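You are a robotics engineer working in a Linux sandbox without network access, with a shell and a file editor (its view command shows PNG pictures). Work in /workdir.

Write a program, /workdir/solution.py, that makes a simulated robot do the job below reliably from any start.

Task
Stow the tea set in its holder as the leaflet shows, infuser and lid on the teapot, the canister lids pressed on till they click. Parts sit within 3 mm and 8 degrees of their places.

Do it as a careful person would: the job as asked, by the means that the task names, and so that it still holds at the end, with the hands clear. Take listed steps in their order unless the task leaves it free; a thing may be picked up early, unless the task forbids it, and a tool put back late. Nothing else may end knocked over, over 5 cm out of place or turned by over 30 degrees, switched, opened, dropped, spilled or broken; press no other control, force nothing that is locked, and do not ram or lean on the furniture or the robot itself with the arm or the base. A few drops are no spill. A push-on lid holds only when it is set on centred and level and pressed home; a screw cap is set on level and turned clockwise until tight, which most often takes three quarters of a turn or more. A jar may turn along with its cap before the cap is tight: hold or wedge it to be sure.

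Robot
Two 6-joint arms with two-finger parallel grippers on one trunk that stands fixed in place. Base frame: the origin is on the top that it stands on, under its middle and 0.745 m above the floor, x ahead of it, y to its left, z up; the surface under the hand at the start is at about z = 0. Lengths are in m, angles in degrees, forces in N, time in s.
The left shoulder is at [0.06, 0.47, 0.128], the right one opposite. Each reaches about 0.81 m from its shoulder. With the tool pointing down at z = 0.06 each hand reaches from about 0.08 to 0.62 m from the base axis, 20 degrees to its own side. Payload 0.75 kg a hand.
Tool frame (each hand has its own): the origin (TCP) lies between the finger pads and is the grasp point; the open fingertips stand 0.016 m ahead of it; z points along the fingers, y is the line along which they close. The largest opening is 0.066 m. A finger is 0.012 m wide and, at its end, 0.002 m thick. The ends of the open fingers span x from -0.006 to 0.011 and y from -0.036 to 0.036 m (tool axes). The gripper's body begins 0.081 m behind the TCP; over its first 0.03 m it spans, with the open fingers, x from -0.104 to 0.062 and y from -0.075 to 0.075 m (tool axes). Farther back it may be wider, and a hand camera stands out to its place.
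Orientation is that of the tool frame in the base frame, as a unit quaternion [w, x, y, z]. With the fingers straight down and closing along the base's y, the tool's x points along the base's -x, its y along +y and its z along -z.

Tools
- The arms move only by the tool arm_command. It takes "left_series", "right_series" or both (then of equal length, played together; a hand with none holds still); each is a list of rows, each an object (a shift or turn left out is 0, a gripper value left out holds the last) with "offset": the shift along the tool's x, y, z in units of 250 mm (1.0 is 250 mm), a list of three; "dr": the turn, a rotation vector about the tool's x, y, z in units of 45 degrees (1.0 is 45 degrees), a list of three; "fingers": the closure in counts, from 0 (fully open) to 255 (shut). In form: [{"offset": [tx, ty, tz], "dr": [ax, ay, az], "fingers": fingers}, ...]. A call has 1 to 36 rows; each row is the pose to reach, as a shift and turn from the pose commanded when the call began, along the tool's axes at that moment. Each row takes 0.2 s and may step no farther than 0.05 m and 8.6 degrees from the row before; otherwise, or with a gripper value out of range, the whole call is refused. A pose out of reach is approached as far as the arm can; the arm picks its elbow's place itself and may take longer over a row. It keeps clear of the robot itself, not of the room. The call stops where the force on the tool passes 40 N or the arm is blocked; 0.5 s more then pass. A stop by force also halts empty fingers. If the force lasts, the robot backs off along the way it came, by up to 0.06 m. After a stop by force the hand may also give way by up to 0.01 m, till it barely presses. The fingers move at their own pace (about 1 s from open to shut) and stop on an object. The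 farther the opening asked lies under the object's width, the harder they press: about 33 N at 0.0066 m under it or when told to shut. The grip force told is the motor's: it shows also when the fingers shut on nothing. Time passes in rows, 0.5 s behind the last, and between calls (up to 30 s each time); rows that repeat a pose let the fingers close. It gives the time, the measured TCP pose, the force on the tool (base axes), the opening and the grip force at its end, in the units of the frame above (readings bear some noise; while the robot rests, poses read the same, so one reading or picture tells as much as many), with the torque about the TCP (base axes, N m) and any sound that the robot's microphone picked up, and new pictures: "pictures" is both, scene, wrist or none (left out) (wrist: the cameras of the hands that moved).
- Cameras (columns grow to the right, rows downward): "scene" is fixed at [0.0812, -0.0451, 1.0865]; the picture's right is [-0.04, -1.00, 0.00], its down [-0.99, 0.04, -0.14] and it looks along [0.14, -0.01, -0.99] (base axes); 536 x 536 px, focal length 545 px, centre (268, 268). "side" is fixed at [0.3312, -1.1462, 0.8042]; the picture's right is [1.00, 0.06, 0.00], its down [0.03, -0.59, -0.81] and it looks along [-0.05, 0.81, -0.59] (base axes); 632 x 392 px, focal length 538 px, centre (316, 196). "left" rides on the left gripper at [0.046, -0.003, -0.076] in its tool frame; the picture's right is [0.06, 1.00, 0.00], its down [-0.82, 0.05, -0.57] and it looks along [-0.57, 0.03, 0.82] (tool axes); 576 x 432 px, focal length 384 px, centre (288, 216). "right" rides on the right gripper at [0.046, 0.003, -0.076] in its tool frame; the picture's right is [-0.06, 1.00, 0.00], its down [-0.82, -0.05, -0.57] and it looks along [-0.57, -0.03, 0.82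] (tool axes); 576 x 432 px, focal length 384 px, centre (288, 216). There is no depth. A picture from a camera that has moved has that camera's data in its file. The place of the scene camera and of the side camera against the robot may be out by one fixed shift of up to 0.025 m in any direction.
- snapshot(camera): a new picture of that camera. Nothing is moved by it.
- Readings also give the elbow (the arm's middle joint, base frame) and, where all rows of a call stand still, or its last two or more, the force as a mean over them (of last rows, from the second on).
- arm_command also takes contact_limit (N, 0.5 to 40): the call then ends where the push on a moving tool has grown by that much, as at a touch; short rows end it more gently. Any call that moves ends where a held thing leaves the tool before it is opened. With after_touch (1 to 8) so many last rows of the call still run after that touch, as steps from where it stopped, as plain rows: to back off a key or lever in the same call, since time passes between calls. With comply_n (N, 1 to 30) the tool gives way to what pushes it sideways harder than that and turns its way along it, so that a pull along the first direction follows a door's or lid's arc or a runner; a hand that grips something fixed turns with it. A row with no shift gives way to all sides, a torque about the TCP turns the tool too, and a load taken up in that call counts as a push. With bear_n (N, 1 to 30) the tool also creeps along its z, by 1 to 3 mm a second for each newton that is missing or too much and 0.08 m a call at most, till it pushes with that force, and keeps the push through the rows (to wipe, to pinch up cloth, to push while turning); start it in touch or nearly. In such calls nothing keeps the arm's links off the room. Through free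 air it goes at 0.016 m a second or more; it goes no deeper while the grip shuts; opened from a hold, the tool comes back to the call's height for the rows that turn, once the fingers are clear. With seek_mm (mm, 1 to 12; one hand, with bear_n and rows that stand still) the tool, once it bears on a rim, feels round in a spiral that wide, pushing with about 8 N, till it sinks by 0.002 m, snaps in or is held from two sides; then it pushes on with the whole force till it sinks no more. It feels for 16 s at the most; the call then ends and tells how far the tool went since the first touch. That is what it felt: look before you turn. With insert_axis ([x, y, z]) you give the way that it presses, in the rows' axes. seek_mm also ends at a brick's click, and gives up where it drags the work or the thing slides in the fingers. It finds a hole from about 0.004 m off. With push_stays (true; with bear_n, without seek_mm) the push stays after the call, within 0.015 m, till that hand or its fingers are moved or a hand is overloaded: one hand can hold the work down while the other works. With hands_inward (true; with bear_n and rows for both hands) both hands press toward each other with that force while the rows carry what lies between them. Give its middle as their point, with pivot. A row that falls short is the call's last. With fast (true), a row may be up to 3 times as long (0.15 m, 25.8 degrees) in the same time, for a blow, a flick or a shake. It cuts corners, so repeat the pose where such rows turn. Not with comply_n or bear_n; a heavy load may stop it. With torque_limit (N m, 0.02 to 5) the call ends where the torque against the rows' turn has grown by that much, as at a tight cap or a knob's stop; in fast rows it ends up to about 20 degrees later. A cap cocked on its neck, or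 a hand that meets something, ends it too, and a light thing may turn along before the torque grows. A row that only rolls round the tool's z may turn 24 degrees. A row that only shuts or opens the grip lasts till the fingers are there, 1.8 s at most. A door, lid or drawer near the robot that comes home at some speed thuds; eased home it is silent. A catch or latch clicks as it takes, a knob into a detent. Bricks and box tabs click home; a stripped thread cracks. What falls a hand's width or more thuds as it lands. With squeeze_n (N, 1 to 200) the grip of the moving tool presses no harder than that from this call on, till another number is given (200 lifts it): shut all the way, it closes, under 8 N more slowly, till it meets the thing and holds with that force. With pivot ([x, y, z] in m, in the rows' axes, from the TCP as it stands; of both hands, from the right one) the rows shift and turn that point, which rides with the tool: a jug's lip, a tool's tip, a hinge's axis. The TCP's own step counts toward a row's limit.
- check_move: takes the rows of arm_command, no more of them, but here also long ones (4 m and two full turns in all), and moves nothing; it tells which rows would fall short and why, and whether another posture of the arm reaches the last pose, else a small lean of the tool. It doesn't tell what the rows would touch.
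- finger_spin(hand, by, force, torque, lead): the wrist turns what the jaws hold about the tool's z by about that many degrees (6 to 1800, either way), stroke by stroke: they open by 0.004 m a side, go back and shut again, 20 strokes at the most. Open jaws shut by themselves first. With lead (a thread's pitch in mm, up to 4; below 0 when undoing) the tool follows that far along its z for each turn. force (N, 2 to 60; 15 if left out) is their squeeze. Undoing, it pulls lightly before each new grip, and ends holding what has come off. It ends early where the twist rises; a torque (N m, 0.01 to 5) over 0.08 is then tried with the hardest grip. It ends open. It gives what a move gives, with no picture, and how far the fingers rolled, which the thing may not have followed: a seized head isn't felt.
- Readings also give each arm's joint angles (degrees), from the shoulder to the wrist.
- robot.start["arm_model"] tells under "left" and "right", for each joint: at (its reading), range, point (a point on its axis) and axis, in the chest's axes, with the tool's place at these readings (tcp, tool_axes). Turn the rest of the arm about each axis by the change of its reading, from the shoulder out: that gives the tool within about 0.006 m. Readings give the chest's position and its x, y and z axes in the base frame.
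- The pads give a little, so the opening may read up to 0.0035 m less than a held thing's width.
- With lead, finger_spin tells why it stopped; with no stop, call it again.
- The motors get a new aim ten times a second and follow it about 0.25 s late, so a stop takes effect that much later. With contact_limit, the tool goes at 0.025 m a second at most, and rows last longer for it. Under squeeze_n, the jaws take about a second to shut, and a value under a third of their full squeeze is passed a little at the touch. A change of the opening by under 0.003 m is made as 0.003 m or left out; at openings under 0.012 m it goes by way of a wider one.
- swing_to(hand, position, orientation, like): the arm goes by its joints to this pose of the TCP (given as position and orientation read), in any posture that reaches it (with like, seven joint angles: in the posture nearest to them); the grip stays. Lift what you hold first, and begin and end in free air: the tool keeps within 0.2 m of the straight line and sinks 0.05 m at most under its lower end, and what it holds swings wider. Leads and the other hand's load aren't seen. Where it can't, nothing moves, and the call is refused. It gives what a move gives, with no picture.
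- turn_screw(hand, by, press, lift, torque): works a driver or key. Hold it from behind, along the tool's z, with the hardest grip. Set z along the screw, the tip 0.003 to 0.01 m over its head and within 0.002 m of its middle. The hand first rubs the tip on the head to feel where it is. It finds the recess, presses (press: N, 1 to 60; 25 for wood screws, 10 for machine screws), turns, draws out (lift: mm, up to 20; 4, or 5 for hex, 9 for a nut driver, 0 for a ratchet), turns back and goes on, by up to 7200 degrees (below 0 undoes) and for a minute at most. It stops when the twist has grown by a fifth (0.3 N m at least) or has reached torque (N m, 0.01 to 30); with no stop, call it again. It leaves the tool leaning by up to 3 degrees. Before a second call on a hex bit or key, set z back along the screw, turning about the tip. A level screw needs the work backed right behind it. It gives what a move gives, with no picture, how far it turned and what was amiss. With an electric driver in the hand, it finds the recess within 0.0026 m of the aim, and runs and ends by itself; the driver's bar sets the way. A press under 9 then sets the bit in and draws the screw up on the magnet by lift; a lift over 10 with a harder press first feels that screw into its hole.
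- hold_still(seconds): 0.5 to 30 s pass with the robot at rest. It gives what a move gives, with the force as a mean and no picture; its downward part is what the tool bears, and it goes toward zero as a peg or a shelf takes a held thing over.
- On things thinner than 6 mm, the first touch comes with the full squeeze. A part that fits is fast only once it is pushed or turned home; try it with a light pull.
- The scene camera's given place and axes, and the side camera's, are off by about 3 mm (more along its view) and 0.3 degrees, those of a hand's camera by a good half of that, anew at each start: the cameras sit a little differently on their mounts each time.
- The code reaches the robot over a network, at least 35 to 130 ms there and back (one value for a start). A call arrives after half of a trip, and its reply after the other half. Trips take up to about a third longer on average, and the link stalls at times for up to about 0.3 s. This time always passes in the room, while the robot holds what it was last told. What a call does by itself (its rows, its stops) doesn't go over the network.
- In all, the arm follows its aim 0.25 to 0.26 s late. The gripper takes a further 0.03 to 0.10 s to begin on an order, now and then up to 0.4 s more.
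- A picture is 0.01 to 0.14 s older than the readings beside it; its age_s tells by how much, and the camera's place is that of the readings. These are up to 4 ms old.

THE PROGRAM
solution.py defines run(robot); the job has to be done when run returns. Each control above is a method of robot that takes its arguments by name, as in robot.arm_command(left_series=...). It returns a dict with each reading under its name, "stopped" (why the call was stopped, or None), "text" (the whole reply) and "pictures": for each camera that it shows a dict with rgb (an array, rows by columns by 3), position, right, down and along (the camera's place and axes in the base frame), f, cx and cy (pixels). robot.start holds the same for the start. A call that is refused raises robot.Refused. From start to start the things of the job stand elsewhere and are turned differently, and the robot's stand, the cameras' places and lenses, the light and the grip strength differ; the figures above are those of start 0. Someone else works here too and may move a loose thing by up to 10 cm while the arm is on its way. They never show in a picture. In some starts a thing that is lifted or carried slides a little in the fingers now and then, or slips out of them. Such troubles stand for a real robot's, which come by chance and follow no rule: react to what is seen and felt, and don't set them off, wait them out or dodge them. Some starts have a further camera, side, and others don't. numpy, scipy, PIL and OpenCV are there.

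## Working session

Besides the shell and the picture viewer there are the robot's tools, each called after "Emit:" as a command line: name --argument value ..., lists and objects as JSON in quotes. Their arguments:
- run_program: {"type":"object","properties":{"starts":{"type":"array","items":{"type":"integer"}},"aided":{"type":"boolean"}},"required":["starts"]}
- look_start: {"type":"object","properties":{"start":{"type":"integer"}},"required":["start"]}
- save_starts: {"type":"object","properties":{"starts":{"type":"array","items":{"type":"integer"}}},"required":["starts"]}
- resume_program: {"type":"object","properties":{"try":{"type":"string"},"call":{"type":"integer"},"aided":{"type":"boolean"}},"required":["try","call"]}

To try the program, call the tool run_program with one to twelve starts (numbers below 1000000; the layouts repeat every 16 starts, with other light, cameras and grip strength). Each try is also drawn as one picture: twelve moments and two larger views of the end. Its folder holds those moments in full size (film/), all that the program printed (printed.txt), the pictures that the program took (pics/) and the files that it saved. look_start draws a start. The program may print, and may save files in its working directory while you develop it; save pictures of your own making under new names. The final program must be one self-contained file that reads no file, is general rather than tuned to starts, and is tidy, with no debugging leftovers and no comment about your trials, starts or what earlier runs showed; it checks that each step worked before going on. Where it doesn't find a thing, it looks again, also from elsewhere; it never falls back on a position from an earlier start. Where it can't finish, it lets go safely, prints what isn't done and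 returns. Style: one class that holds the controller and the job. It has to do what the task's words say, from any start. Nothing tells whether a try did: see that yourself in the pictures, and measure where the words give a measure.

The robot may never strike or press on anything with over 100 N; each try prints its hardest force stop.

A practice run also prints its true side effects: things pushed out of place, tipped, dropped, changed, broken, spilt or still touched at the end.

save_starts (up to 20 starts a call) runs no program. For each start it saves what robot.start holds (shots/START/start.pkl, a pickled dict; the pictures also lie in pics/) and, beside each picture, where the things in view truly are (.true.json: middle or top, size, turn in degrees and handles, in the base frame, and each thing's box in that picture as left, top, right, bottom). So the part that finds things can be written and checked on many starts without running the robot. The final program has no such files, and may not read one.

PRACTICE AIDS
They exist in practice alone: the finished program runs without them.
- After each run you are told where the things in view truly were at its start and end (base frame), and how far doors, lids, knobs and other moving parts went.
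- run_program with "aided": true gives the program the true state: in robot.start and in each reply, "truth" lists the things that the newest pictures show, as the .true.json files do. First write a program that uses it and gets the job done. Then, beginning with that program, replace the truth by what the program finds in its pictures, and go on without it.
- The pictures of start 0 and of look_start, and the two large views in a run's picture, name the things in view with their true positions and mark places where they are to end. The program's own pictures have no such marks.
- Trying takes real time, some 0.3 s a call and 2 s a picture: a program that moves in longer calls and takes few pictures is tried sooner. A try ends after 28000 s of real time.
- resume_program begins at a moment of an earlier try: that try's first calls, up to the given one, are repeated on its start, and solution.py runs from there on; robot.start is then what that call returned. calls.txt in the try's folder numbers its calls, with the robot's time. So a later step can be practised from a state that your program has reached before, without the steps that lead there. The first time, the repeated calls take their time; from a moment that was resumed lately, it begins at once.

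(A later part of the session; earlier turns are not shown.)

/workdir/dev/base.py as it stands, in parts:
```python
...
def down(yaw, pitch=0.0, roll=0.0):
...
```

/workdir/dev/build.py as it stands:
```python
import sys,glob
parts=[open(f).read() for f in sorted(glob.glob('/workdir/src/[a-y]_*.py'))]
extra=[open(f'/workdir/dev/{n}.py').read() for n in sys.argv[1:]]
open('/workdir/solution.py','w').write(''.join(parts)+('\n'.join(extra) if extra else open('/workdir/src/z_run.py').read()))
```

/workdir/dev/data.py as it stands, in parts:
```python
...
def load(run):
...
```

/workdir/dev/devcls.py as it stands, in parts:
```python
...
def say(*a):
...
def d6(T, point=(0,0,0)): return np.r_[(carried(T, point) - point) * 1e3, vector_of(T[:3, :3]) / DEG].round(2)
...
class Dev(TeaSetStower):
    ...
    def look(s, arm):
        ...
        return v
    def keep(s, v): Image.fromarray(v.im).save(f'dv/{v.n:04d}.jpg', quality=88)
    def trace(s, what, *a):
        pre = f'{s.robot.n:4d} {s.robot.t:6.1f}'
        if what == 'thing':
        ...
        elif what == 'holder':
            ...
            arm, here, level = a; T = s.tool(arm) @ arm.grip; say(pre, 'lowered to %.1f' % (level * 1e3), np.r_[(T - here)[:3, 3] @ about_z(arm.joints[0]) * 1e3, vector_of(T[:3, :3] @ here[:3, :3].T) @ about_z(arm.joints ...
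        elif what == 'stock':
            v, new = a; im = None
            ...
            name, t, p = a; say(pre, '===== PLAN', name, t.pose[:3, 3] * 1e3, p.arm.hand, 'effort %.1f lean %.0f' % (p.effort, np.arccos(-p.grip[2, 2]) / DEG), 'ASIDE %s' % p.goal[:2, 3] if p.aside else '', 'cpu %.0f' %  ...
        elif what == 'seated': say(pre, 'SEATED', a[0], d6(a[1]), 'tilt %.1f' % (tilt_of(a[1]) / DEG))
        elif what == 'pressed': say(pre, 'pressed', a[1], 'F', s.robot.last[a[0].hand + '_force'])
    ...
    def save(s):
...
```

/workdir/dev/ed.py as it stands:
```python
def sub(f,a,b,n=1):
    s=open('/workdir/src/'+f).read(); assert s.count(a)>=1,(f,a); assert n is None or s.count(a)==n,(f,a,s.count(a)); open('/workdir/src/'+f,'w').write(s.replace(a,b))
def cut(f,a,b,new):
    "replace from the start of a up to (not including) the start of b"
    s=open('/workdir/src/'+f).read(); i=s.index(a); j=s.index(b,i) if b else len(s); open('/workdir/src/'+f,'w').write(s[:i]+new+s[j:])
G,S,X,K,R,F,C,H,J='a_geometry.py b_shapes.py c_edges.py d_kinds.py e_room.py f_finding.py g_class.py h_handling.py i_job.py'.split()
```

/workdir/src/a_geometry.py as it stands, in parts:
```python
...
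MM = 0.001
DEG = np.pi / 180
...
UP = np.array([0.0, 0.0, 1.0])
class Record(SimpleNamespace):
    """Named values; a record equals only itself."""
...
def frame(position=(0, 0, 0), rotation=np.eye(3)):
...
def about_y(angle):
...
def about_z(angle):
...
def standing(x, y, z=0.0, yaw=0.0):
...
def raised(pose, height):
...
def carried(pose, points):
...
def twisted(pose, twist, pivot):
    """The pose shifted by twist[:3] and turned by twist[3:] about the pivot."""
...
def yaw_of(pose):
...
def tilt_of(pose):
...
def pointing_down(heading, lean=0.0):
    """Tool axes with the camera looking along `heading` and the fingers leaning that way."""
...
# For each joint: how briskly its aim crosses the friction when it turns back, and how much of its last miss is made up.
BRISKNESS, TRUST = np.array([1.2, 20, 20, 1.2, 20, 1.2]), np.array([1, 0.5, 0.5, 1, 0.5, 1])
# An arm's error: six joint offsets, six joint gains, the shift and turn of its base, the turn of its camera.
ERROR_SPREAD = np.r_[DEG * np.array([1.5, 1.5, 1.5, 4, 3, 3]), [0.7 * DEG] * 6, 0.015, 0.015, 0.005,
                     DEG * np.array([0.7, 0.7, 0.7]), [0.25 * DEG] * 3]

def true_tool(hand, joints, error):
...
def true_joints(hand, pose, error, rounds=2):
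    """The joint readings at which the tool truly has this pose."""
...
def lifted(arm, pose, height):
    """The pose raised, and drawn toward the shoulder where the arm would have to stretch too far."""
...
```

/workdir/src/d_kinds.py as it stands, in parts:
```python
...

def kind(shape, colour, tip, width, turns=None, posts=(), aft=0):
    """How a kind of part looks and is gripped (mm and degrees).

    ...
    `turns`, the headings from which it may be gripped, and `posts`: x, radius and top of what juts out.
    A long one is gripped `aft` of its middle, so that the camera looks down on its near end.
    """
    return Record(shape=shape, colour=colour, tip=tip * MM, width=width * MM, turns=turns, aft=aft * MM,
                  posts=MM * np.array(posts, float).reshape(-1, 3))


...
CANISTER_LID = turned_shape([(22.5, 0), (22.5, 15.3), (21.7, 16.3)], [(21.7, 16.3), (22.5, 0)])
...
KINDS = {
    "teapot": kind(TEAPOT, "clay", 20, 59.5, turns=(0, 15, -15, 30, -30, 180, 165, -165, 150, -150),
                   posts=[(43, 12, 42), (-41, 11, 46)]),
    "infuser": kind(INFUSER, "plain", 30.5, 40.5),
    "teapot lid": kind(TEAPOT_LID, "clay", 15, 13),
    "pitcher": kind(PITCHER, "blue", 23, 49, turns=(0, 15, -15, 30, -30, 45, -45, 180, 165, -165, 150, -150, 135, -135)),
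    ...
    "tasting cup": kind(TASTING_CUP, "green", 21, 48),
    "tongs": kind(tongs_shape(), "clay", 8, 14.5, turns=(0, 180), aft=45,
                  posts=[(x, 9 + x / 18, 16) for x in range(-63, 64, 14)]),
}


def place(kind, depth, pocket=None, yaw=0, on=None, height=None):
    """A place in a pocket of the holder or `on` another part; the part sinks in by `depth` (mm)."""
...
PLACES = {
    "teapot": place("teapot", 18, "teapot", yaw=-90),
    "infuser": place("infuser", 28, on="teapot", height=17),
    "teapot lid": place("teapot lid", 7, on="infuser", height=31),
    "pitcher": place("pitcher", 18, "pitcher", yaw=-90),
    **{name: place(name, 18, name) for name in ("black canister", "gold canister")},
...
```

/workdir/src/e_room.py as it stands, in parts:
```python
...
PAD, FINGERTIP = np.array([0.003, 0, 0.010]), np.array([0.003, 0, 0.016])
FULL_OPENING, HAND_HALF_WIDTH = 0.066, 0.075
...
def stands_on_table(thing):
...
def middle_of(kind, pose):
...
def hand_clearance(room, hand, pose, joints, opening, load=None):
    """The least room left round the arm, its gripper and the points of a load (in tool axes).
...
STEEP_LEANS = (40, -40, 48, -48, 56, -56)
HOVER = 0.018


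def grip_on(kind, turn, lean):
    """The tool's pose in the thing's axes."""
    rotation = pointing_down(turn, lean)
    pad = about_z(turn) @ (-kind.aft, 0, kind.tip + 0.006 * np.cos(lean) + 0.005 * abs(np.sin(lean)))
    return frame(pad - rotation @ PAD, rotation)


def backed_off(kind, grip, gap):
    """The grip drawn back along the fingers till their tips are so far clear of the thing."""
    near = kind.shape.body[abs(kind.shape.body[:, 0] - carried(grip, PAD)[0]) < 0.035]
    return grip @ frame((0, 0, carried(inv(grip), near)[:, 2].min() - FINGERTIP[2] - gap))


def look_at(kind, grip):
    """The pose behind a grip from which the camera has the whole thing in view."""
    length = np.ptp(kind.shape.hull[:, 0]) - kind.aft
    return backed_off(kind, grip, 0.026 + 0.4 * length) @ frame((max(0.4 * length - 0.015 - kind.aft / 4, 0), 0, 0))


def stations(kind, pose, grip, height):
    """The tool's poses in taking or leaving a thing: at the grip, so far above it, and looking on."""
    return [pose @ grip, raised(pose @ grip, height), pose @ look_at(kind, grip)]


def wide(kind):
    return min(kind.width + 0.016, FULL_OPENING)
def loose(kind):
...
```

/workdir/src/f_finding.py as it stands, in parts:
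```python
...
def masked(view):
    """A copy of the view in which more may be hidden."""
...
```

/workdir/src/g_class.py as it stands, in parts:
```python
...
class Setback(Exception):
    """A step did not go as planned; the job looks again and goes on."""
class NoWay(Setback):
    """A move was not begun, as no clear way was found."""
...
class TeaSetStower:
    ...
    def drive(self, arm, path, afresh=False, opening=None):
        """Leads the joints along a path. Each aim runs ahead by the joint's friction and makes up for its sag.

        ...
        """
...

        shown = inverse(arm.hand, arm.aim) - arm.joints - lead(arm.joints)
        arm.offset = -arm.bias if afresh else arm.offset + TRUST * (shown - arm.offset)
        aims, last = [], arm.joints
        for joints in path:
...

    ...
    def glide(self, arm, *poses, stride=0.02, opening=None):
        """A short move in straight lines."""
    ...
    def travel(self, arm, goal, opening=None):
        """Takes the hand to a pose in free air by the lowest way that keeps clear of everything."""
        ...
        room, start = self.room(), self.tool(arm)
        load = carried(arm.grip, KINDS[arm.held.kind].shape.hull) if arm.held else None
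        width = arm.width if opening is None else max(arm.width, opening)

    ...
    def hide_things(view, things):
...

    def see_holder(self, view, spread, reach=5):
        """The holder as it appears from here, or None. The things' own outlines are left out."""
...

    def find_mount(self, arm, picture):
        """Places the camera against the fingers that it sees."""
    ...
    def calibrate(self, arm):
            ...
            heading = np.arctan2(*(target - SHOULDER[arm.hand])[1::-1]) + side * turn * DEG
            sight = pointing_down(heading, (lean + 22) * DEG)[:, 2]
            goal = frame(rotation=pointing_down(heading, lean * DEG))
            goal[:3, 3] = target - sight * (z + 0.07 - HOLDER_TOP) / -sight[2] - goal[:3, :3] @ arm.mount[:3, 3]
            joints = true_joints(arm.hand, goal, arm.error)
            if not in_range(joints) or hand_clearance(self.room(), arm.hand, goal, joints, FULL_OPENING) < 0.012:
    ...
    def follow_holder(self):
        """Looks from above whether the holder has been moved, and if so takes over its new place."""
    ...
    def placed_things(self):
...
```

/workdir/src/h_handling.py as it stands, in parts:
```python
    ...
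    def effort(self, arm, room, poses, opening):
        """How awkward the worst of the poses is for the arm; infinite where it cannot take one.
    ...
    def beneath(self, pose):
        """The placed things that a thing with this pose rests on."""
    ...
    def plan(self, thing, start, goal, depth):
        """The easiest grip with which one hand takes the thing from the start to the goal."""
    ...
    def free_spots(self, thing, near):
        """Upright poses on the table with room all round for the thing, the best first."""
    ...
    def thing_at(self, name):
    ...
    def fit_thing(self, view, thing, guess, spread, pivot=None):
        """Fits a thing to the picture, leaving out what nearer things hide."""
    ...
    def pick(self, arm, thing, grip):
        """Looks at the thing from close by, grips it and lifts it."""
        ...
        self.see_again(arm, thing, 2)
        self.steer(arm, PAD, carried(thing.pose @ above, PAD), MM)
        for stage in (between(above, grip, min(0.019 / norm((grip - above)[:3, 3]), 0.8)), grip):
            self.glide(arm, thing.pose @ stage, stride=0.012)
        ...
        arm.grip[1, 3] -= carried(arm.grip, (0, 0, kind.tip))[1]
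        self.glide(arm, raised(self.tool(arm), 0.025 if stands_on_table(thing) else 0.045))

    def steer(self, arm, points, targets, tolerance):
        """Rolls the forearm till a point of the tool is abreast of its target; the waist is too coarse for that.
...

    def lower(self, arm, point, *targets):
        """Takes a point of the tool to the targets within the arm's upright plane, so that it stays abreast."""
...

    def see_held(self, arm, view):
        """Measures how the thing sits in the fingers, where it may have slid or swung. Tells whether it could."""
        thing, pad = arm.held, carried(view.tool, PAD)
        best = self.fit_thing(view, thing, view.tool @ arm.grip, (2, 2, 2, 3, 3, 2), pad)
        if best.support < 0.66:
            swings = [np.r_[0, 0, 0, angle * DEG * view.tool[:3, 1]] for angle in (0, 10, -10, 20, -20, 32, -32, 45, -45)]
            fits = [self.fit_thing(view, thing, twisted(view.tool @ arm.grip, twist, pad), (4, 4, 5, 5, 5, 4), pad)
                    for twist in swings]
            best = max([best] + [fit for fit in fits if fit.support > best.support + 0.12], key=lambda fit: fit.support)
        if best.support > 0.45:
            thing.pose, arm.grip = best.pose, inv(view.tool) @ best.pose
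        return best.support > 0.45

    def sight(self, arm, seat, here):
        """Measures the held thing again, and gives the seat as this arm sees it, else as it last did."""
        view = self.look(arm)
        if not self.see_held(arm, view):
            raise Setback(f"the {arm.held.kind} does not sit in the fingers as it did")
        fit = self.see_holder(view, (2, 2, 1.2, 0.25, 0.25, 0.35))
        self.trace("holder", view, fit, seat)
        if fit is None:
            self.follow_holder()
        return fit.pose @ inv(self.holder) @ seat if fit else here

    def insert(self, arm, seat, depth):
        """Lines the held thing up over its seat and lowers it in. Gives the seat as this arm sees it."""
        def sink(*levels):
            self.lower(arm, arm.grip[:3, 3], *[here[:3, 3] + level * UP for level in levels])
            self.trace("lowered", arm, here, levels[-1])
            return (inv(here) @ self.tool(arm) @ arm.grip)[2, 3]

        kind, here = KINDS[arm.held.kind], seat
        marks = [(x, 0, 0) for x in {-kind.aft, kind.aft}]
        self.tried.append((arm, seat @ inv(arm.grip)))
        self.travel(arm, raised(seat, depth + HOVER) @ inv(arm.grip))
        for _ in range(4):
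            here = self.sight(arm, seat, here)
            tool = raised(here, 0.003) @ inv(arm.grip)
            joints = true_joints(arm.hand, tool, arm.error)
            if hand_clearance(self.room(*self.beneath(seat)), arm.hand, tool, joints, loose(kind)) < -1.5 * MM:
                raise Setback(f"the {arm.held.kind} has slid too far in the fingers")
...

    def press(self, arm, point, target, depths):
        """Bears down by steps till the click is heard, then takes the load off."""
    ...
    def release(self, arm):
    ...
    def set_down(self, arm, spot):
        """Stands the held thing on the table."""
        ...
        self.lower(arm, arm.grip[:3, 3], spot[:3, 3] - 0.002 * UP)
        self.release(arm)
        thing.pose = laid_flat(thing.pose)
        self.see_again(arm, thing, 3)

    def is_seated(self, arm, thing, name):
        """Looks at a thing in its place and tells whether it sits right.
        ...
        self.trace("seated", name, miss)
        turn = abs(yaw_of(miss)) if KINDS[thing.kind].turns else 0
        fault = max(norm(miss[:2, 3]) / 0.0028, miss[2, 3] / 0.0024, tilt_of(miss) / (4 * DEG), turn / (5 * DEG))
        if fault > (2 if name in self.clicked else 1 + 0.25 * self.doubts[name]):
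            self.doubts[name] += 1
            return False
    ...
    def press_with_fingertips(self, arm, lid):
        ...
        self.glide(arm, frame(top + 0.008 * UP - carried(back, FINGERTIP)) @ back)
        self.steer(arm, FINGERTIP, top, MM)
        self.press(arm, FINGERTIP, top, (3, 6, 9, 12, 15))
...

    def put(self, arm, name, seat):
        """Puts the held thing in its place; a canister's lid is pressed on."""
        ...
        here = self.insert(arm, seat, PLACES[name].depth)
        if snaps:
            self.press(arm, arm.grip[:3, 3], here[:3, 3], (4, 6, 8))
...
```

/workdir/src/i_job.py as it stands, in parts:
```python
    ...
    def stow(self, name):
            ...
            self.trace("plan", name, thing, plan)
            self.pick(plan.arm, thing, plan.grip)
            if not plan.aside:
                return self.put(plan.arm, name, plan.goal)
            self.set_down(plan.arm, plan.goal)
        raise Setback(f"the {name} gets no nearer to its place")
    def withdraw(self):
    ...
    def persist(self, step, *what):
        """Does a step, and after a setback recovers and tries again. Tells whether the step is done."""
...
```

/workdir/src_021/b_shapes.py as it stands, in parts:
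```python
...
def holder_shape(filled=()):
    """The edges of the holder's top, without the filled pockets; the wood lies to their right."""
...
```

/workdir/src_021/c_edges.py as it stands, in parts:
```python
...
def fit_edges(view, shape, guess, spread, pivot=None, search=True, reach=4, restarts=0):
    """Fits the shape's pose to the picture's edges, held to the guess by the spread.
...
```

View /workdir/v/a.png

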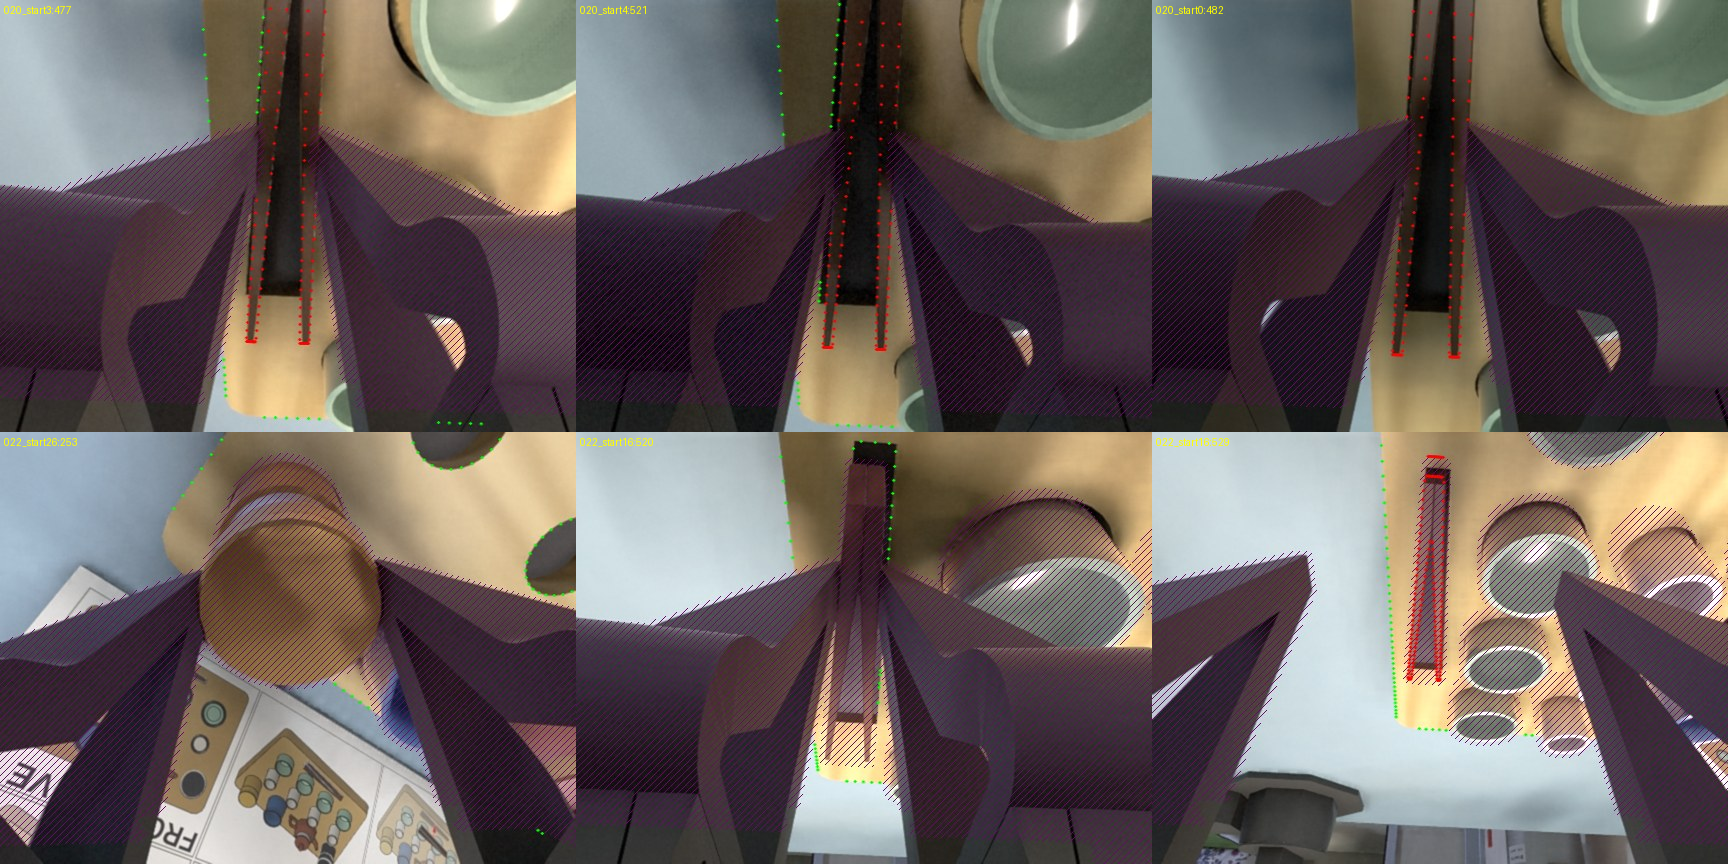

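```bash
cd /workdir; cat > dev/t33.py <<'E'
import pickle,numpy as np
np.set_printoptions(precision=3,suppress=True,linewidth=200)
for run,n,h,name in (('022_start18',525,'left','tasting cup'),('022_start17',610,'right','pair of tea tongs'),('014_start13',127,'right','tea pitcher'),('022_start17',272,'left','black tea canister')):
    L=pickle.load(open(f'/workdir/runs/{run}/log.pkl','rb')); print(run)
    for k in range(n-2,min(n+3,len(L))):
        nm,kw,r=L[k]; p=np.array(r[h+'_position']); T=[t for t in r.get('truth',[]) if t['name']==name]
        t=min(T,key=lambda t:np.linalg.norm(t['centre']-p)) if T else None
        print(k,nm,len(kw.get(h+'_series',[])),'t',r['time'],p,'w',r[h+'_grip_width'],r[h+'_grip_force'],t and (np.array(t['centre']),t['yaw'],t['tilt']),r.get('heard'))
    print([ (np.array(t['centre']),t['yaw']) for t in L[0][2]['truth'] if 'holder' in t['name']])
E
python dev/t33.py; tail -5 runs/014_start13/calls.txt | cut -c1-200
```

```text
022_start18
523 arm_command 1 t 899.4 [0.143 0.315 0.038] w 0.0464 21.1 (array([0.146, 0.321, 0.018]), -18.0, 0) None
524 arm_command 6 t 901.1 [0.143 0.315 0.065] w 0.0464 21.0 (array([0.146, 0.321, 0.044]), -18.0, 1) None
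525 arm_command 15 t 904.5 [0.283 0.137 0.085] w 0.0 14.9 (array([0.267, 0.227, 0.023]), -31.0, 86) None
526 swing_to 0 t 905.3 [0.283 0.138 0.083] w 0.0 15.4 (array([0.267, 0.227, 0.023]), -31.0, 86) None
527 arm_command 1 t 906.0 [0.283 0.138 0.082] w 0.0 15.1 (array([0.267, 0.227, 0.023]), -31.0, 86) None
[(array([ 0.356, -0.001,  0.015]), -89.0)]
022_start17
608 arm_command 1 t 1013.6 [ 0.154 -0.106  0.025] w 0.0097 21.3 (array([ 0.155, -0.062,  0.008]), 83.0, 0) None
609 arm_command 6 t 1015.5 [ 0.155 -0.105  0.048] w 0.0097 21.4 (array([ 0.156, -0.061,  0.032]), 83.0, 0) None
610 arm_command 36 t 1018.1 [ 0.158 -0.1    0.089] w 0.0 16.5 (array([ 0.141, -0.072,  0.008]), 94.0, 90) None
611 swing_to 0 t 1018.9 [ 0.157 -0.1    0.086] w 0.0 16.8 (array([ 0.141, -0.072,  0.008]), 94.0, 90) None
612 arm_command 1 t 1019.8 [ 0.157 -0.1    0.086] w 0.0 15.9 (array([ 0.141, -0.072,  0.008]), 94.0, 90) None
[(array([ 0.368, -0.017,  0.015]), -93.0)]
014_start13
125 arm_command 1 t 223.5 [0.17  0.032 0.042] w 0.0474 32.4 (array([0.162, 0.031, 0.03 ]), -162.0, 0) None
126 arm_command 6 t 225.4 [0.17  0.031 0.062] w 0.0474 32.9 (array([0.162, 0.031, 0.051]), -162.0, 0) None
127 arm_command 20 t 227.6 [ 0.202 -0.006  0.112] w 0.0 22.7 (array([0.176, 0.012, 0.03 ]), -155.0, 0) None
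128 arm_command 36 t 235.6 [ 0.393 -0.033  0.081] w 0.0 22.9 (array([0.176, 0.012, 0.03 ]), -155.0, 0) None
129 arm_command 8 t 237.9 [ 0.427 -0.037  0.076] w 0.0 22.5 (array([0.176, 0.012, 0.03 ]), -155.0, 0) None
[(array([0.357, 0.012, 0.015]), -95.0)]
022_start17
270 arm_command 6 t 488.2 [0.171 0.065 0.052] w 0.0587 0.1 (array([0.175, 0.074, 0.03 ]), 38.0, 0) None
271 arm_command 1 t 489.9 [0.171 0.065 0.051] w 0.0418 20.9 (array([0.176, 0.074, 0.03 ]), 38.0, 0) None
272 arm_command 6 t 492.4 [0.171 0.064 0.074] w 0.0374 21.1 (array([0.175, 0.075, 0.031]), 41.0, 0) None
273 arm_command 21 t 497.7 [0.452 0.101 0.1  ] w 0.0374 20.3 (array([0.452, 0.11 , 0.057]), 53.0, 1) None
127 227.6 s arm_command
128 235.6 s arm_command
129 237.9 s arm_command
130 240.0 s arm_command
131 242.2 s arm_commandTraceback (most recent call last):
  File "/workdir/dev/t33.py", line 6, in <module>
    nm,kw,r=L[k]; p=np.array(r[h+'_position']); T=[t for t in r.get('truth',[]) if t['name']==name]
                             ~^^^^^^^^^^^^^^^
KeyError: 'left_position'
```

```bash
cd /workdir; cp -r src src_022; cd dev; cat > /tmp/e1.py <<'E'
import sys; sys.path.insert(0,'/workdir/dev')
from ed import *
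# relax idle joints
sub(G,'''BRISKNESS, TRUST = np.array([1.2, 20, 20, 1.2, 20, 1.2]), np.array([1, 0.5, 0.5, 1, 0.5, 1])
''','''BRISKNESS, TRUST = np.array([1.2, 20, 20, 1.2, 20, 1.2]), np.array([1, 0.5, 0.5, 1, 0.5, 1])
# How far into its friction the aim of a resting joint may lie; beyond that, the heavy ones creep.
SLACK = np.array([1, 0.3, 0.3, 1, 1, 1])
''')
sub(C,'''        arm.offset = -arm.bias if afresh else arm.offset + TRUST * (shown - arm.offset)
''','''        resting = np.all(abs(path - arm.joints) < 0.02 * DEG, 0)
        arm.offset = -arm.bias if afresh else arm.offset + np.where(resting, 1, TRUST) * (shown - arm.offset)
        arm.side = np.where(resting, np.clip(arm.side, -SLACK, SLACK), arm.side)
''')
# tongs in the middle
sub(K,'def kind(shape, colour, tip, width, turns=None, posts=(), aft=0):','def kind(shape, colour, tip, width, turns=None, posts=()):')
sub(K,'''    A long one is gripped `aft` of its middle, so that the camera looks down on its near end.
''','')
sub(K,'turns=turns, aft=aft * MM,','turns=turns,')
sub(K,'''turns=(0, 180), aft=45,
                  posts=[(x, 9 + x / 18, 16) for x in range(-63, 64, 14)]),
}
''','''turns=(0, 180),
                  posts=[(x, 9 + x / 18, 16) for x in range(-63, 64, 14)]),
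}
# The tongs go in heel first: tilted, and a little toward their tips.
TONGS_ENDS, HEEL_FIRST = np.array([(-0.07, 0, 0), (0.07, 0, 0)]), frame((0.0025, 0, 0.0049), about_y(-4 * DEG))
''')
cut(R,'def grip_on(','def stations(','''def grip_on(kind, turn, lean):
    """The tool's pose in the thing's axes."""
    rotation = pointing_down(turn, lean)
    return frame((kind.tip + 0.006 * np.cos(lean) + 0.005 * abs(np.sin(lean))) * UP - rotation @ PAD, rotation)


def backed_off(kind, grip, gap):
    """The grip drawn back along the fingers till their tips are so far clear of the thing."""
    near = kind.shape.body[abs(kind.shape.body[:, 0]) < 0.035]
    return grip @ frame((0, 0, carried(inv(grip), near)[:, 2].min() - FINGERTIP[2] - gap))


def look_at(kind, grip):
    """The pose behind a grip from which the camera has the whole thing in view."""
    length = np.ptp(kind.shape.hull[:, 0])
    return backed_off(kind, grip, 0.026 + 0.4 * length) @ frame((max(0.4 * length - 0.015, 0), 0, 0))


def facing(arm, target, heading, lean, distance):
    """The tool's pose from which the camera has the target at that distance, well ahead of the fingers."""
    rotation = pointing_down(heading, lean)
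    return frame(target - distance * pointing_down(heading, lean + 20 * DEG)[:, 2] - rotation @ arm.mount[:3, 3], rotation)


''')
cut(C,'            sight = pointing_down(heading, (lean + 22)','            joints = true_joints(arm.hand, goal','''            goal = facing(arm, target, heading, lean * DEG, (z + 0.04) / np.cos((lean + 20) * DEG))
''')
cut(C,'    def see_holder(','    def find_mount','''    def see_holder(self, view, spread=(2, 2, 1.2, 0.25, 0.25, 0.35), guess=None, reach=5):
        """The holder as it appears from here, or None. The things' own outlines are left out."""
        view = masked(view)
        self.hide_things(view, self.things)
        shape = holder_shape([thing.place for thing in self.placed_things()])
        fit = fit_edges(view, shape, self.holder if guess is None else guess, spread, view.tool[:3, 3], reach=reach)
        return fit if fit.support > 0.6 and fit.seen >= 20 else None

''')
sub(H,'''        self.steer(arm, PAD, carried(thing.pose @ above, PAD), MM)
''','''        self.steer(arm, PAD, carried(thing.pose @ above, PAD), thing.pose @ above, (2, 1))
''')
sub(H,'''        self.glide(arm, raised(self.tool(arm), 0.025 if stands_on_table(thing) else 0.045))
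''','''        self.glide(arm, lifted(arm, self.tool(arm), 0.025 if stands_on_table(thing) else 0.045))
        self.see_held(arm, self.look(arm))
''')
cut(H,'    def steer(','    def lower(','''    def turns_for(self, arm, joints, points, targets, gauges):
        """The turns of the given joints that take points of the tool to their targets, as measured along the gauges."""
        turns = DEG * np.eye(6)[joints]
        here, *beside = (carried(true_tool(arm.hand, arm.joints + turn, arm.error), points) for turn in (0, *turns))
        effect = ((beside - here) @ gauges).reshape(len(turns), -1).T
        degrees = np.linalg.lstsq(effect, ((targets - here) @ gauges).ravel(), rcond=0.01)[0]
        return (np.clip(degrees, -8, 8) * (abs(degrees) > 0.08)) @ turns

    def steer(self, arm, points, targets, axes, tolerances):
        """Turns the wrist till points of the tool are on their targets; the other joints are too coarse for that.

        The tolerances (mm) hold along the x and y of the axes.
        """
        points, targets = np.atleast_2d(points, targets)
        gauges = axes[:3, :2] / tolerances / MM
        for round_ in range(9):
            miss = targets - carried(self.tool(arm), points)
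            self.trace("steer", arm, points, targets)
            if abs(miss @ gauges).max() < 1 + round_ / 5:
                return
            if norm(miss.mean(0)) > 4.5 * MM or arm.joints[4] < 20 * DEG:
                self.glide(arm, frame(miss.mean(0)) @ self.tool(arm))
            else:
                self.drive(arm, [arm.joints + 0.7 * self.turns_for(arm, [3, 4, 5][:1 + len(points)], points, targets, gauges)])

''')
cut(H,'    def see_held(','    def press(','''    def see_held(self, arm, view):
        """Measures how the thing sits in the fingers, where it may have slid or swung. Tells whether it could."""
        thing, pad = arm.held, carried(view.tool, PAD)
        best = self.fit_thing(view, thing, view.tool @ arm.grip, (2, 2, 2, 3, 3, 2), pad)
        if best.support < 0.66:
            twists = [np.r_[0, 0, 0, angle * DEG * view.tool[:3, 1]] for angle in (0, 10, -10, 20, -20, 32, -32, 45, -45)]
            twists += [np.r_[0, 0, -slide * MM, 0, 0, 0] for slide in (8, 15, 22)]
            fits = [self.fit_thing(view, thing, twisted(view.tool @ arm.grip, twist, pad), (4, 4, 5, 5, 5, 4), pad)
                    for twist in twists]
            best = max([best] + [fit for fit in fits if fit.support > best.support + 0.12], key=lambda fit: fit.support)
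        if best.support > 0.45:
            thing.pose, arm.grip = best.pose, inv(view.tool) @ best.pose
        return best.support > 0.45

    def see_seat(self, view, seat, here):
        """The seat as it appears in this picture; where too little of the holder shows, as it did before (`here`)."""
        fit = self.see_holder(view, guess=here @ inv(seat) @ self.holder)
        self.trace("holder", view, fit, seat)
        if fit is None:
            self.follow_holder()
        return fit.pose @ inv(self.holder) @ seat if fit else here

    def sight(self, arm, seat, here):
        """Measures the held thing again, and gives the seat as this arm sees it."""
        view = self.look(arm)
        if not self.see_held(arm, view):
            raise Setback(f"the {arm.held.kind} does not sit in the fingers as it did")
        return here if arm.held.kind == "tongs" else self.see_seat(view, seat, here)

    def rehearse(self, plan):
        """Sights the tongs' trench with the empty hand, as the shut fingers hide it."""
        self.travel(plan.arm, raised(plan.goal @ HEEL_FIRST, HOVER + 0.012) @ plan.grip, FULL_OPENING)
        return self.see_seat(self.look(plan.arm), plan.goal, plan.goal)

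    def lay_in(self, arm, here):
        """Dips the tongs' heel into the trench, draws it up to the trench's end and lays the tongs down."""
        for pose in (raised(here @ HEEL_FIRST, 0.002), here @ frame((-0.0045, 0, 0.002)) @ HEEL_FIRST, here @ frame((-MM, 0, 0))):
            turns = self.turns_for(arm, [1, 2, 3, 4, 5], carried(arm.grip, TONGS_ENDS), carried(pose, TONGS_ENDS), np.eye(3))
            self.drive(arm, [arm.joints + share * turns for share in (0.2, 0.4, 0.6, 0.8, 1)])
            self.trace("laid", arm, pose)

    def insert(self, arm, seat, here, depth):
        """Lines the held thing up over its seat and lowers it in. Gives the seat as this arm sees it."""
        def height():
            return (inv(here) @ self.tool(arm) @ arm.grip)[2, 3]

        def over(level):
            return raised(here @ entry, level)

        def sink(*levels):
            self.lower(arm, arm.grip[:3, 3], *[over(level)[:3, 3] for level in levels])
            self.trace("lowered", arm, over(0), levels[-1])
            return height()

        kind, tongs = KINDS[arm.held.kind], arm.held.kind == "tongs"
        entry = HEEL_FIRST if tongs else np.eye(4)
        self.tried.append((arm, seat @ inv(arm.grip)))
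        self.travel(arm, over(depth + HOVER) @ inv(arm.grip))
        for _ in range(4):
            here = self.sight(arm, seat, here)
            tool = raised(here, 0.003) @ inv(arm.grip)
            joints = true_joints(arm.hand, tool, arm.error)
            if hand_clearance(self.room(*self.beneath(seat)), arm.hand, tool, joints, loose(kind)) < -1.5 * MM:
                raise Setback(f"the {arm.held.kind} has slid too far in the fingers")
            self.glide(arm, over(depth + 0.011) @ inv(arm.grip), stride=0.008)
            here = self.sight(arm, seat, here)
            sink(depth + 0.005)
            brink = over(depth + 0.005)
            if tongs:
                self.steer(arm, carried(arm.grip, TONGS_ENDS), carried(brink, TONGS_ENDS), here, (1, 0.4))
                self.lay_in(arm, here)
                self.lower(arm, arm.grip[:3, 3], here[:3, 3] - 0.003 * UP)
                self.trace("lowered", arm, here, -0.003)
            else:
                self.steer(arm, arm.grip[:3, 3], brink[:3, 3], about_z(arm.joints[0]), (0.6, 0.4))
                if sink(depth - 0.005) < depth - 0.002 or sink(depth - 0.008) < depth - 0.002:
                    sink(-0.002)
            if height() < 0.003:
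                return here
            self.glide(arm, raised(self.tool(arm), over(depth + HOVER)[2, 3] - here[2, 3] - height()))
        raise Setback(f"the {arm.held.kind} does not go into its place")

''')
sub(H,'''        fit = self.see_holder(view, (2, 2, 1.2, 0.25, 0.25, 0.35))
        self.trace("holder", view, fit, seat)
        pose = self.see_thing''','''        fit = self.see_holder(view)
        self.trace("holder", view, fit, seat)
        pose = self.see_thing''')
sub(H,'''        turn = abs(yaw_of(miss)) if KINDS[thing.kind].turns else 0
        fault = max(norm(miss[:2, 3]) / 0.0028, miss[2, 3] / 0.0024, tilt_of(miss) / (4 * DEG), turn / (5 * DEG))
''','''        turn = abs(yaw_of(miss)) if KINDS[thing.kind].turns else 0
        slope = abs(miss[2, 0]) if name == "tongs" else 0
        fault = max(norm(miss[:2, 3]) / 0.0028, miss[2, 3] / 0.0024, tilt_of(miss) / (4 * DEG), turn / (5 * DEG), slope / (1.3 * DEG))
''')
sub(H,'self.steer(arm, FINGERTIP, top, MM)','self.steer(arm, FINGERTIP, top + 0.008 * UP, lid, (1.5, 1.5))')
cut(H,'    def put(','        if snaps:','''    def face(self, target, headings, leans, distance):
        """Takes a hand to where its camera looks at the target along one of the headings. Gives that arm."""
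        room = self.room()
        options = [Record(arm=arm, pose=facing(arm, target, heading, lean * DEG, distance))
                   for arm, heading, lean in itertools.product(self.arms.values(), headings, leans)]
        for option in options:
            option.effort = self.effort(option.arm, room, [option.pose], FULL_OPENING) + 4 * option.arm.parked
        best = min(options, key=lambda option: option.effort)
        if not np.isfinite(best.effort):
            raise NoWay("no hand can look from there")
        self.travel(best.arm, best.pose, FULL_OPENING)
        return best.arm

    def put(self, arm, name, seat, here):
        """Puts the held thing in its place; a canister's lid is pressed on."""
        thing, self.filling = arm.held, name
        snaps = KINDS[thing.kind].shape is CANISTER_LID
        here = self.insert(arm, seat, here, PLACES[name].depth)
''')
sub(H,'''        self.release(arm)
        seated = self.is_seated(arm, thing, name)
''','''        self.release(arm)
        if name == "tongs":
            arm = self.face(middle_of(name, seat), yaw_of(self.holder) + DEG * np.array([0, 8, -8]), (30, 25, 35), 0.15)
        seated = self.is_seated(arm, thing, name)
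''')
sub(J,'''            self.pick(plan.arm, thing, plan.grip)
            if not plan.aside:
                return self.put(plan.arm, name, plan.goal)
''','''            here = self.rehearse(plan) if name == "tongs" and not plan.aside else plan.goal
            self.pick(plan.arm, thing, plan.grip)
            if not plan.aside:
                return self.put(plan.arm, name, plan.goal, here)
''')
sub(C,'''        load = carried(arm.grip, KINDS[arm.held.kind].shape.hull) if arm.held else None
''','''        load = carried(arm.grip, KINDS[arm.held.kind].shape.hull) if arm.held else None
''')
E
python /tmp/e1.py; python - <<'E'
s=open('/workdir/dev/devcls.py').read()
s=s.replace("        elif what == 'stock':","""        elif what == 'laid':
            arm, pose = a; say(pre, 'laid', carried(inv(pose) @ s.tool(arm) @ arm.grip, TONGS_ENDS).ravel() * 1e3 - TONGS_ENDS.ravel() * 1e3, 'F', s.robot.last[arm.hand + '_force'], s.true('tongs'))
        elif what == 'stock':""")
s=s.replace("say(pre, 'SEATED', a[0], d6(a[1]), 'tilt %.1f' % (tilt_of(a[1]) / DEG))","say(pre, 'SEATED', a[0], d6(a[1]), 'tilt %.1f' % (tilt_of(a[1]) / DEG), s.true('tongs') if a[0] == 'tongs' else '')")
s=s.replace("    def keep(s, v)","""    def true(s, name):
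        T = s.robot.truth or []; h = [t for t in T if 'holder' in t['name']]; t = [t for t in T if name in t['name']]
        if not h or not t: return ''
        Hd = standing(*h[0]['centre'][:2], 0, (h[0]['yaw'] + 90) * DEG); t = t[0]
        return 'TRUE %s yaw %.0f tilt %s' % (carried(inv(Hd), t['centre']) * 1e3 - (-96, 0, 32), t['yaw'] - h[0]['yaw'], t['tilt'])
    def keep(s, v)""")
open('/workdir/dev/devcls.py','w').write(s)
E
cat > x_tongs.py <<'E'

def run(robot):
    s = Dev(robot); rng = np.random.default_rng(0)
    try:
        s.persist(s.get_bearings); s.persist(s.survey)
        for n in range(4): s.persist(s.stow, f'tasting cup {n}')
        for n in (1, 2): s.persist(s.stow, f'aroma cup {n}')
        for k in range(5):
            s.persist(s.stow, 'tongs')
            t = s.thing_at('tongs')
            if not t: break
            s.persist(s.review, t)
            if k == 4: break
            t.place = None; s.doubts.clear(); s.tried = []
            spots = list(itertools.islice(s.free_spots(t, np.array([0.2, rng.choice([-0.25, 0.25]), 0])), 12))
            plans = [s.plan(t, t.pose, spot, 0) for spot in spots]; plans = [p for p in plans if p.effort < 12] or [min(plans, key=lambda p: p.effort)]
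            p = plans[rng.integers(len(plans))]
            say('----- out', p.arm.hand)
            s.persist(lambda: (s.pick(p.arm, t, p.grip), s.set_down(p.arm, p.goal)))
        s.withdraw()
    except Exception: say(traceback.format_exc()); print(traceback.format_exc())
    finally: s.save()
E
cd ..; python dev/build.py devcls x_tongs; python -c "import solution"
```

```text
(no output)
```

```bash
cd /workdir/dev; python - <<'E'
from ed import *
sub(C,'''        load = carried(arm.grip, KINDS[arm.held.kind].shape.hull) if arm.held else None
''','''        load = arm.held and np.vstack([carried(inv(start) @ raised(start, -drop) @ arm.grip, KINDS[arm.held.kind].shape.hull)
                                       for drop in (0, SLIDE_ROOM)])
''')
sub(R,'HOVER = 0.018\n','HOVER, SLIDE_ROOM = 0.018, 0.006\n')
E
cd ..; python dev/build.py devcls x_tongs; python -c "import solution"
```

```text
(no output)
```

Emit:
run_program --starts '[16,19,20]' --aided true

```text
start 16: the program ran to its end; ended at 705 s after 423 calls; force stops 0; side effects: none; picture: runs/024_start16/film.png
truly, at the start (base frame, m): tea set holder middle [0.347, 0.02, 0.015], turned -90.0 degrees; tasting cup middle [0.003, 0.323, 0.018], turned 171.0 degrees; aroma cup middle [0.091, 0.307, 0.025], turned 47.0 degrees; tasting cup middle [0.203, 0.278, 0.018], turned 6.0 degrees; aroma cup middle [0.181, 0.074, 0.025], turned 17.0 degrees; tasting cup middle [0.226, -0.249, 0.018], turned -35.0 degrees; aroma cup middle [0.541, -0.303, 0.025], turned 108.0 degrees; tasting cup middle [0.223, -0.441, 0.018], turned -53.0 degrees; aroma cup middle [0.401, -0.303, 0.025], turned 118.0 degrees; clay teapot middle [0.445, 0.279, 0.023], turned -162.0 degrees;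 tea infuser middle [0.238, 0.357, 0.019], turned 108.0 degrees; teapot lid middle [0.16, 0.152, 0.013], turned -84.0 degrees; tea pitcher middle [0.365, -0.233, 0.03], turned 17.0 degrees; black tea canister middle [0.425, -0.406, 0.03], turned -47.0 degrees; gold tea canister middle [0.132, -0.187, 0.03], turned -1.0 degrees; pair of tea tongs middle [0.311, 0.314, 0.008], turned -101.0 degrees
truly, at the end (base frame, m): tea set holder middle [0.347, 0.02, 0.015], turned -90.0 degrees; tasting cup middle [0.299, 0.13, 0.034], turned -139.0 degrees; aroma cup middle [0.359, 0.058, 0.037], turned 137.0 degrees; tasting cup middle [0.298, 0.055, 0.034], turned 7.0 degrees; aroma cup middle [0.357, -0.018, 0.037], turned -8.0 degrees; tasting cup middle [0.298, -0.017, 0.034], turned -35.0 degrees; aroma cup middle [0.541, -0.303, 0.025], turned 108.0 degrees; tasting cup middle [0.297, -0.092, 0.034], turned -9.0 degrees; aroma cup middle [0.401, -0.303, 0.025], turned 118.0 degrees; clay teapot middle [0.445, 0.279, 0.023], turned -162.0 degrees; tea infuser middle [0.238, 0.357, 0.019], turned 108.0 degrees; teapot lid middle [0.16, 0.152, 0.013], turned -84.0 degrees; tea pitcher middle [0.365, -0.233, 0.03], turned 17.0 degrees; black tea canister middle [0.425, -0.406, 0.03], turned -47.0 degrees; gold tea canister middle [0.132, -0.187, 0.03], turned -1.0 degrees; pair of tea tongs middle [0.297, -0.158, 0.008], turned -4.0 degrees
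Gave up a step: no hand can take the tongs to its place.

start 19: the program ran to its end; ended at 724 s after 458 calls; force stops 0; side effects: none; picture: runs/024_start19/film.png
truly, at the start (base frame, m): tea set holder middle [0.366, 0.047, 0.015], turned -86.0 degrees; tasting cup middle [0.085, 0.162, 0.018], turned -155.0 degrees; aroma cup middle [0.178, 0.361, 0.025], turned 100.0 degrees; tasting cup middle [0.078, -0.102, 0.018], turned -115.0 degrees; aroma cup middle [0.289, 0.259, 0.025], turned 65.0 degrees; tasting cup middle [0.315, -0.304, 0.018], turned -145.0 degrees; aroma cup middle [0.254, -0.19, 0.025], turned -14.0 degrees; tasting cup middle [0.466, -0.177, 0.018], turned 116.0 degrees; aroma cup middle [0.254, -0.374, 0.025], turned 107.0 degrees; clay teapot middle [0.343, 0.337, 0.023], turned -12.0 degrees; tea infuser middle [0.448, 0.316, 0.019], turned -117.0 degrees; teapot lid middle [0.247, 0.438, 0.013], turned -124.0 degrees; tea pitcher middle [0.472, -0.27, 0.03], turned 107.0 degrees; black tea canister middle [0.242, -0.454, 0.03], turned -14.0 degrees; gold tea canister middle [0.329, -0.211, 0.03], turned -84.0 degrees; pair of tea tongs middle [-0.001, 0.216, 0.008], turned 114.0 degrees
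truly, at the end (base frame, m): tea set holder middle [0.366, 0.047, 0.015], turned -86.0 degrees; tasting cup middle [0.31, 0.153, 0.034], turned -120.0 degrees; aroma cup middle [0.374, 0.084, 0.037], turned 133.0 degrees; tasting cup middle [0.316, 0.081, 0.034], turned -127.0 degrees; aroma cup middle [0.379, 0.01, 0.037], turned 68.0 degrees; tasting cup middle [0.325, -0.068, 0.034], turned -111.0 degrees; aroma cup middle [0.254, -0.19, 0.025], turned -14.0 degrees; tasting cup middle [0.32, 0.006, 0.034], turned 120.0 degrees; aroma cup middle [0.254, -0.374, 0.025], turned 107.0 degrees; clay teapot middle [0.343, 0.337, 0.023], turned -12.0 degrees; tea infuser middle [0.448, 0.316, 0.019], turned -117.0 degrees; teapot lid middle [0.247, 0.438, 0.013], turned -124.0 degrees; tea pitcher middle [0.472, -0.27, 0.03], turned 107.0 degrees; black tea canister middle [0.242, -0.454, 0.03], turned -14.0 degrees; gold tea canister middle [0.329, -0.211, 0.03], turned -84.0 degrees; pair of tea tongs middle [0.271, 0.039, 0.032], turned -86.0 degrees

start 20: the program ran to its end; ended at 773 s after 491 calls; force stops 0; side effects: none; picture: runs/024_start20/film.png
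truly, at the start (base frame, m): tea set holder middle [0.36, -0.037, 0.015], turned -90.0 degrees; tasting cup middle [0.148, 0.295, 0.018], turned -165.0 degrees; aroma cup middle [0.109, 0.219, 0.025], turned 20.0 degrees; tasting cup middle [0.462, 0.415, 0.018], turned -153.0 degrees; aroma cup middle [0.13, 0.09, 0.025], turned 5.0 degrees; tasting cup middle [0.117, -0.083, 0.018], turned -131.0 degrees; aroma cup middle [0.427, -0.268, 0.025], turned 28.0 degrees; tasting cup middle [0.126, -0.328, 0.018], turned 67.0 degrees; aroma cup middle [0.33, -0.52, 0.025], turned -36.0 degrees; clay teapot middle [0.321, 0.229, 0.023], turned -11.0 degrees; tea infuser middle [0.222, 0.306, 0.019], turned -175.0 degrees; teapot lid middle [0.4, 0.321, 0.013], turned -88.0 degrees; tea pitcher middle [0.226, -0.302, 0.03], turned 6.0 degrees; black tea canister middle [0.324, -0.343, 0.03], turned 116.0 degrees; gold tea canister middle [0.478, -0.36, 0.03], turned 166.0 degrees; pair of tea tongs middle [0.195, -0.029, 0.008], turned -104.0 degrees
truly, at the end (base frame, m): tea set holder middle [0.36, -0.037, 0.015], turned -90.0 degrees; tasting cup middle [0.311, -0.002, 0.034], turned 121.0 degrees; aroma cup middle [0.371, -0.001, 0.037], turned 65.0 degrees; tasting cup middle [0.31, 0.073, 0.034], turned 163.0 degrees; aroma cup middle [0.373, -0.074, 0.037], turned 103.0 degrees; tasting cup middle [0.312, -0.075, 0.034], turned -164.0 degrees; aroma cup middle [0.427, -0.268, 0.025], turned 28.0 degrees; tasting cup middle [0.312, -0.148, 0.034], turned 56.0 degrees; aroma cup middle [0.33, -0.52, 0.025], turned -36.0 degrees; clay teapot middle [0.321, 0.229, 0.023], turned -11.0 degrees; tea infuser middle [0.222, 0.306, 0.019], turned -175.0 degrees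; teapot lid middle [0.4, 0.321, 0.013], turned -88.0 degrees; tea pitcher middle [0.226, -0.302, 0.03], turned 6.0 degrees; black tea canister middle [0.324, -0.343, 0.03], turned 116.0 degrees; gold tea canister middle [0.478, -0.36, 0.03], turned 166.0 degrees; pair of tea tongs middle [0.265, -0.039, 0.032], turned -90.0 degrees
```

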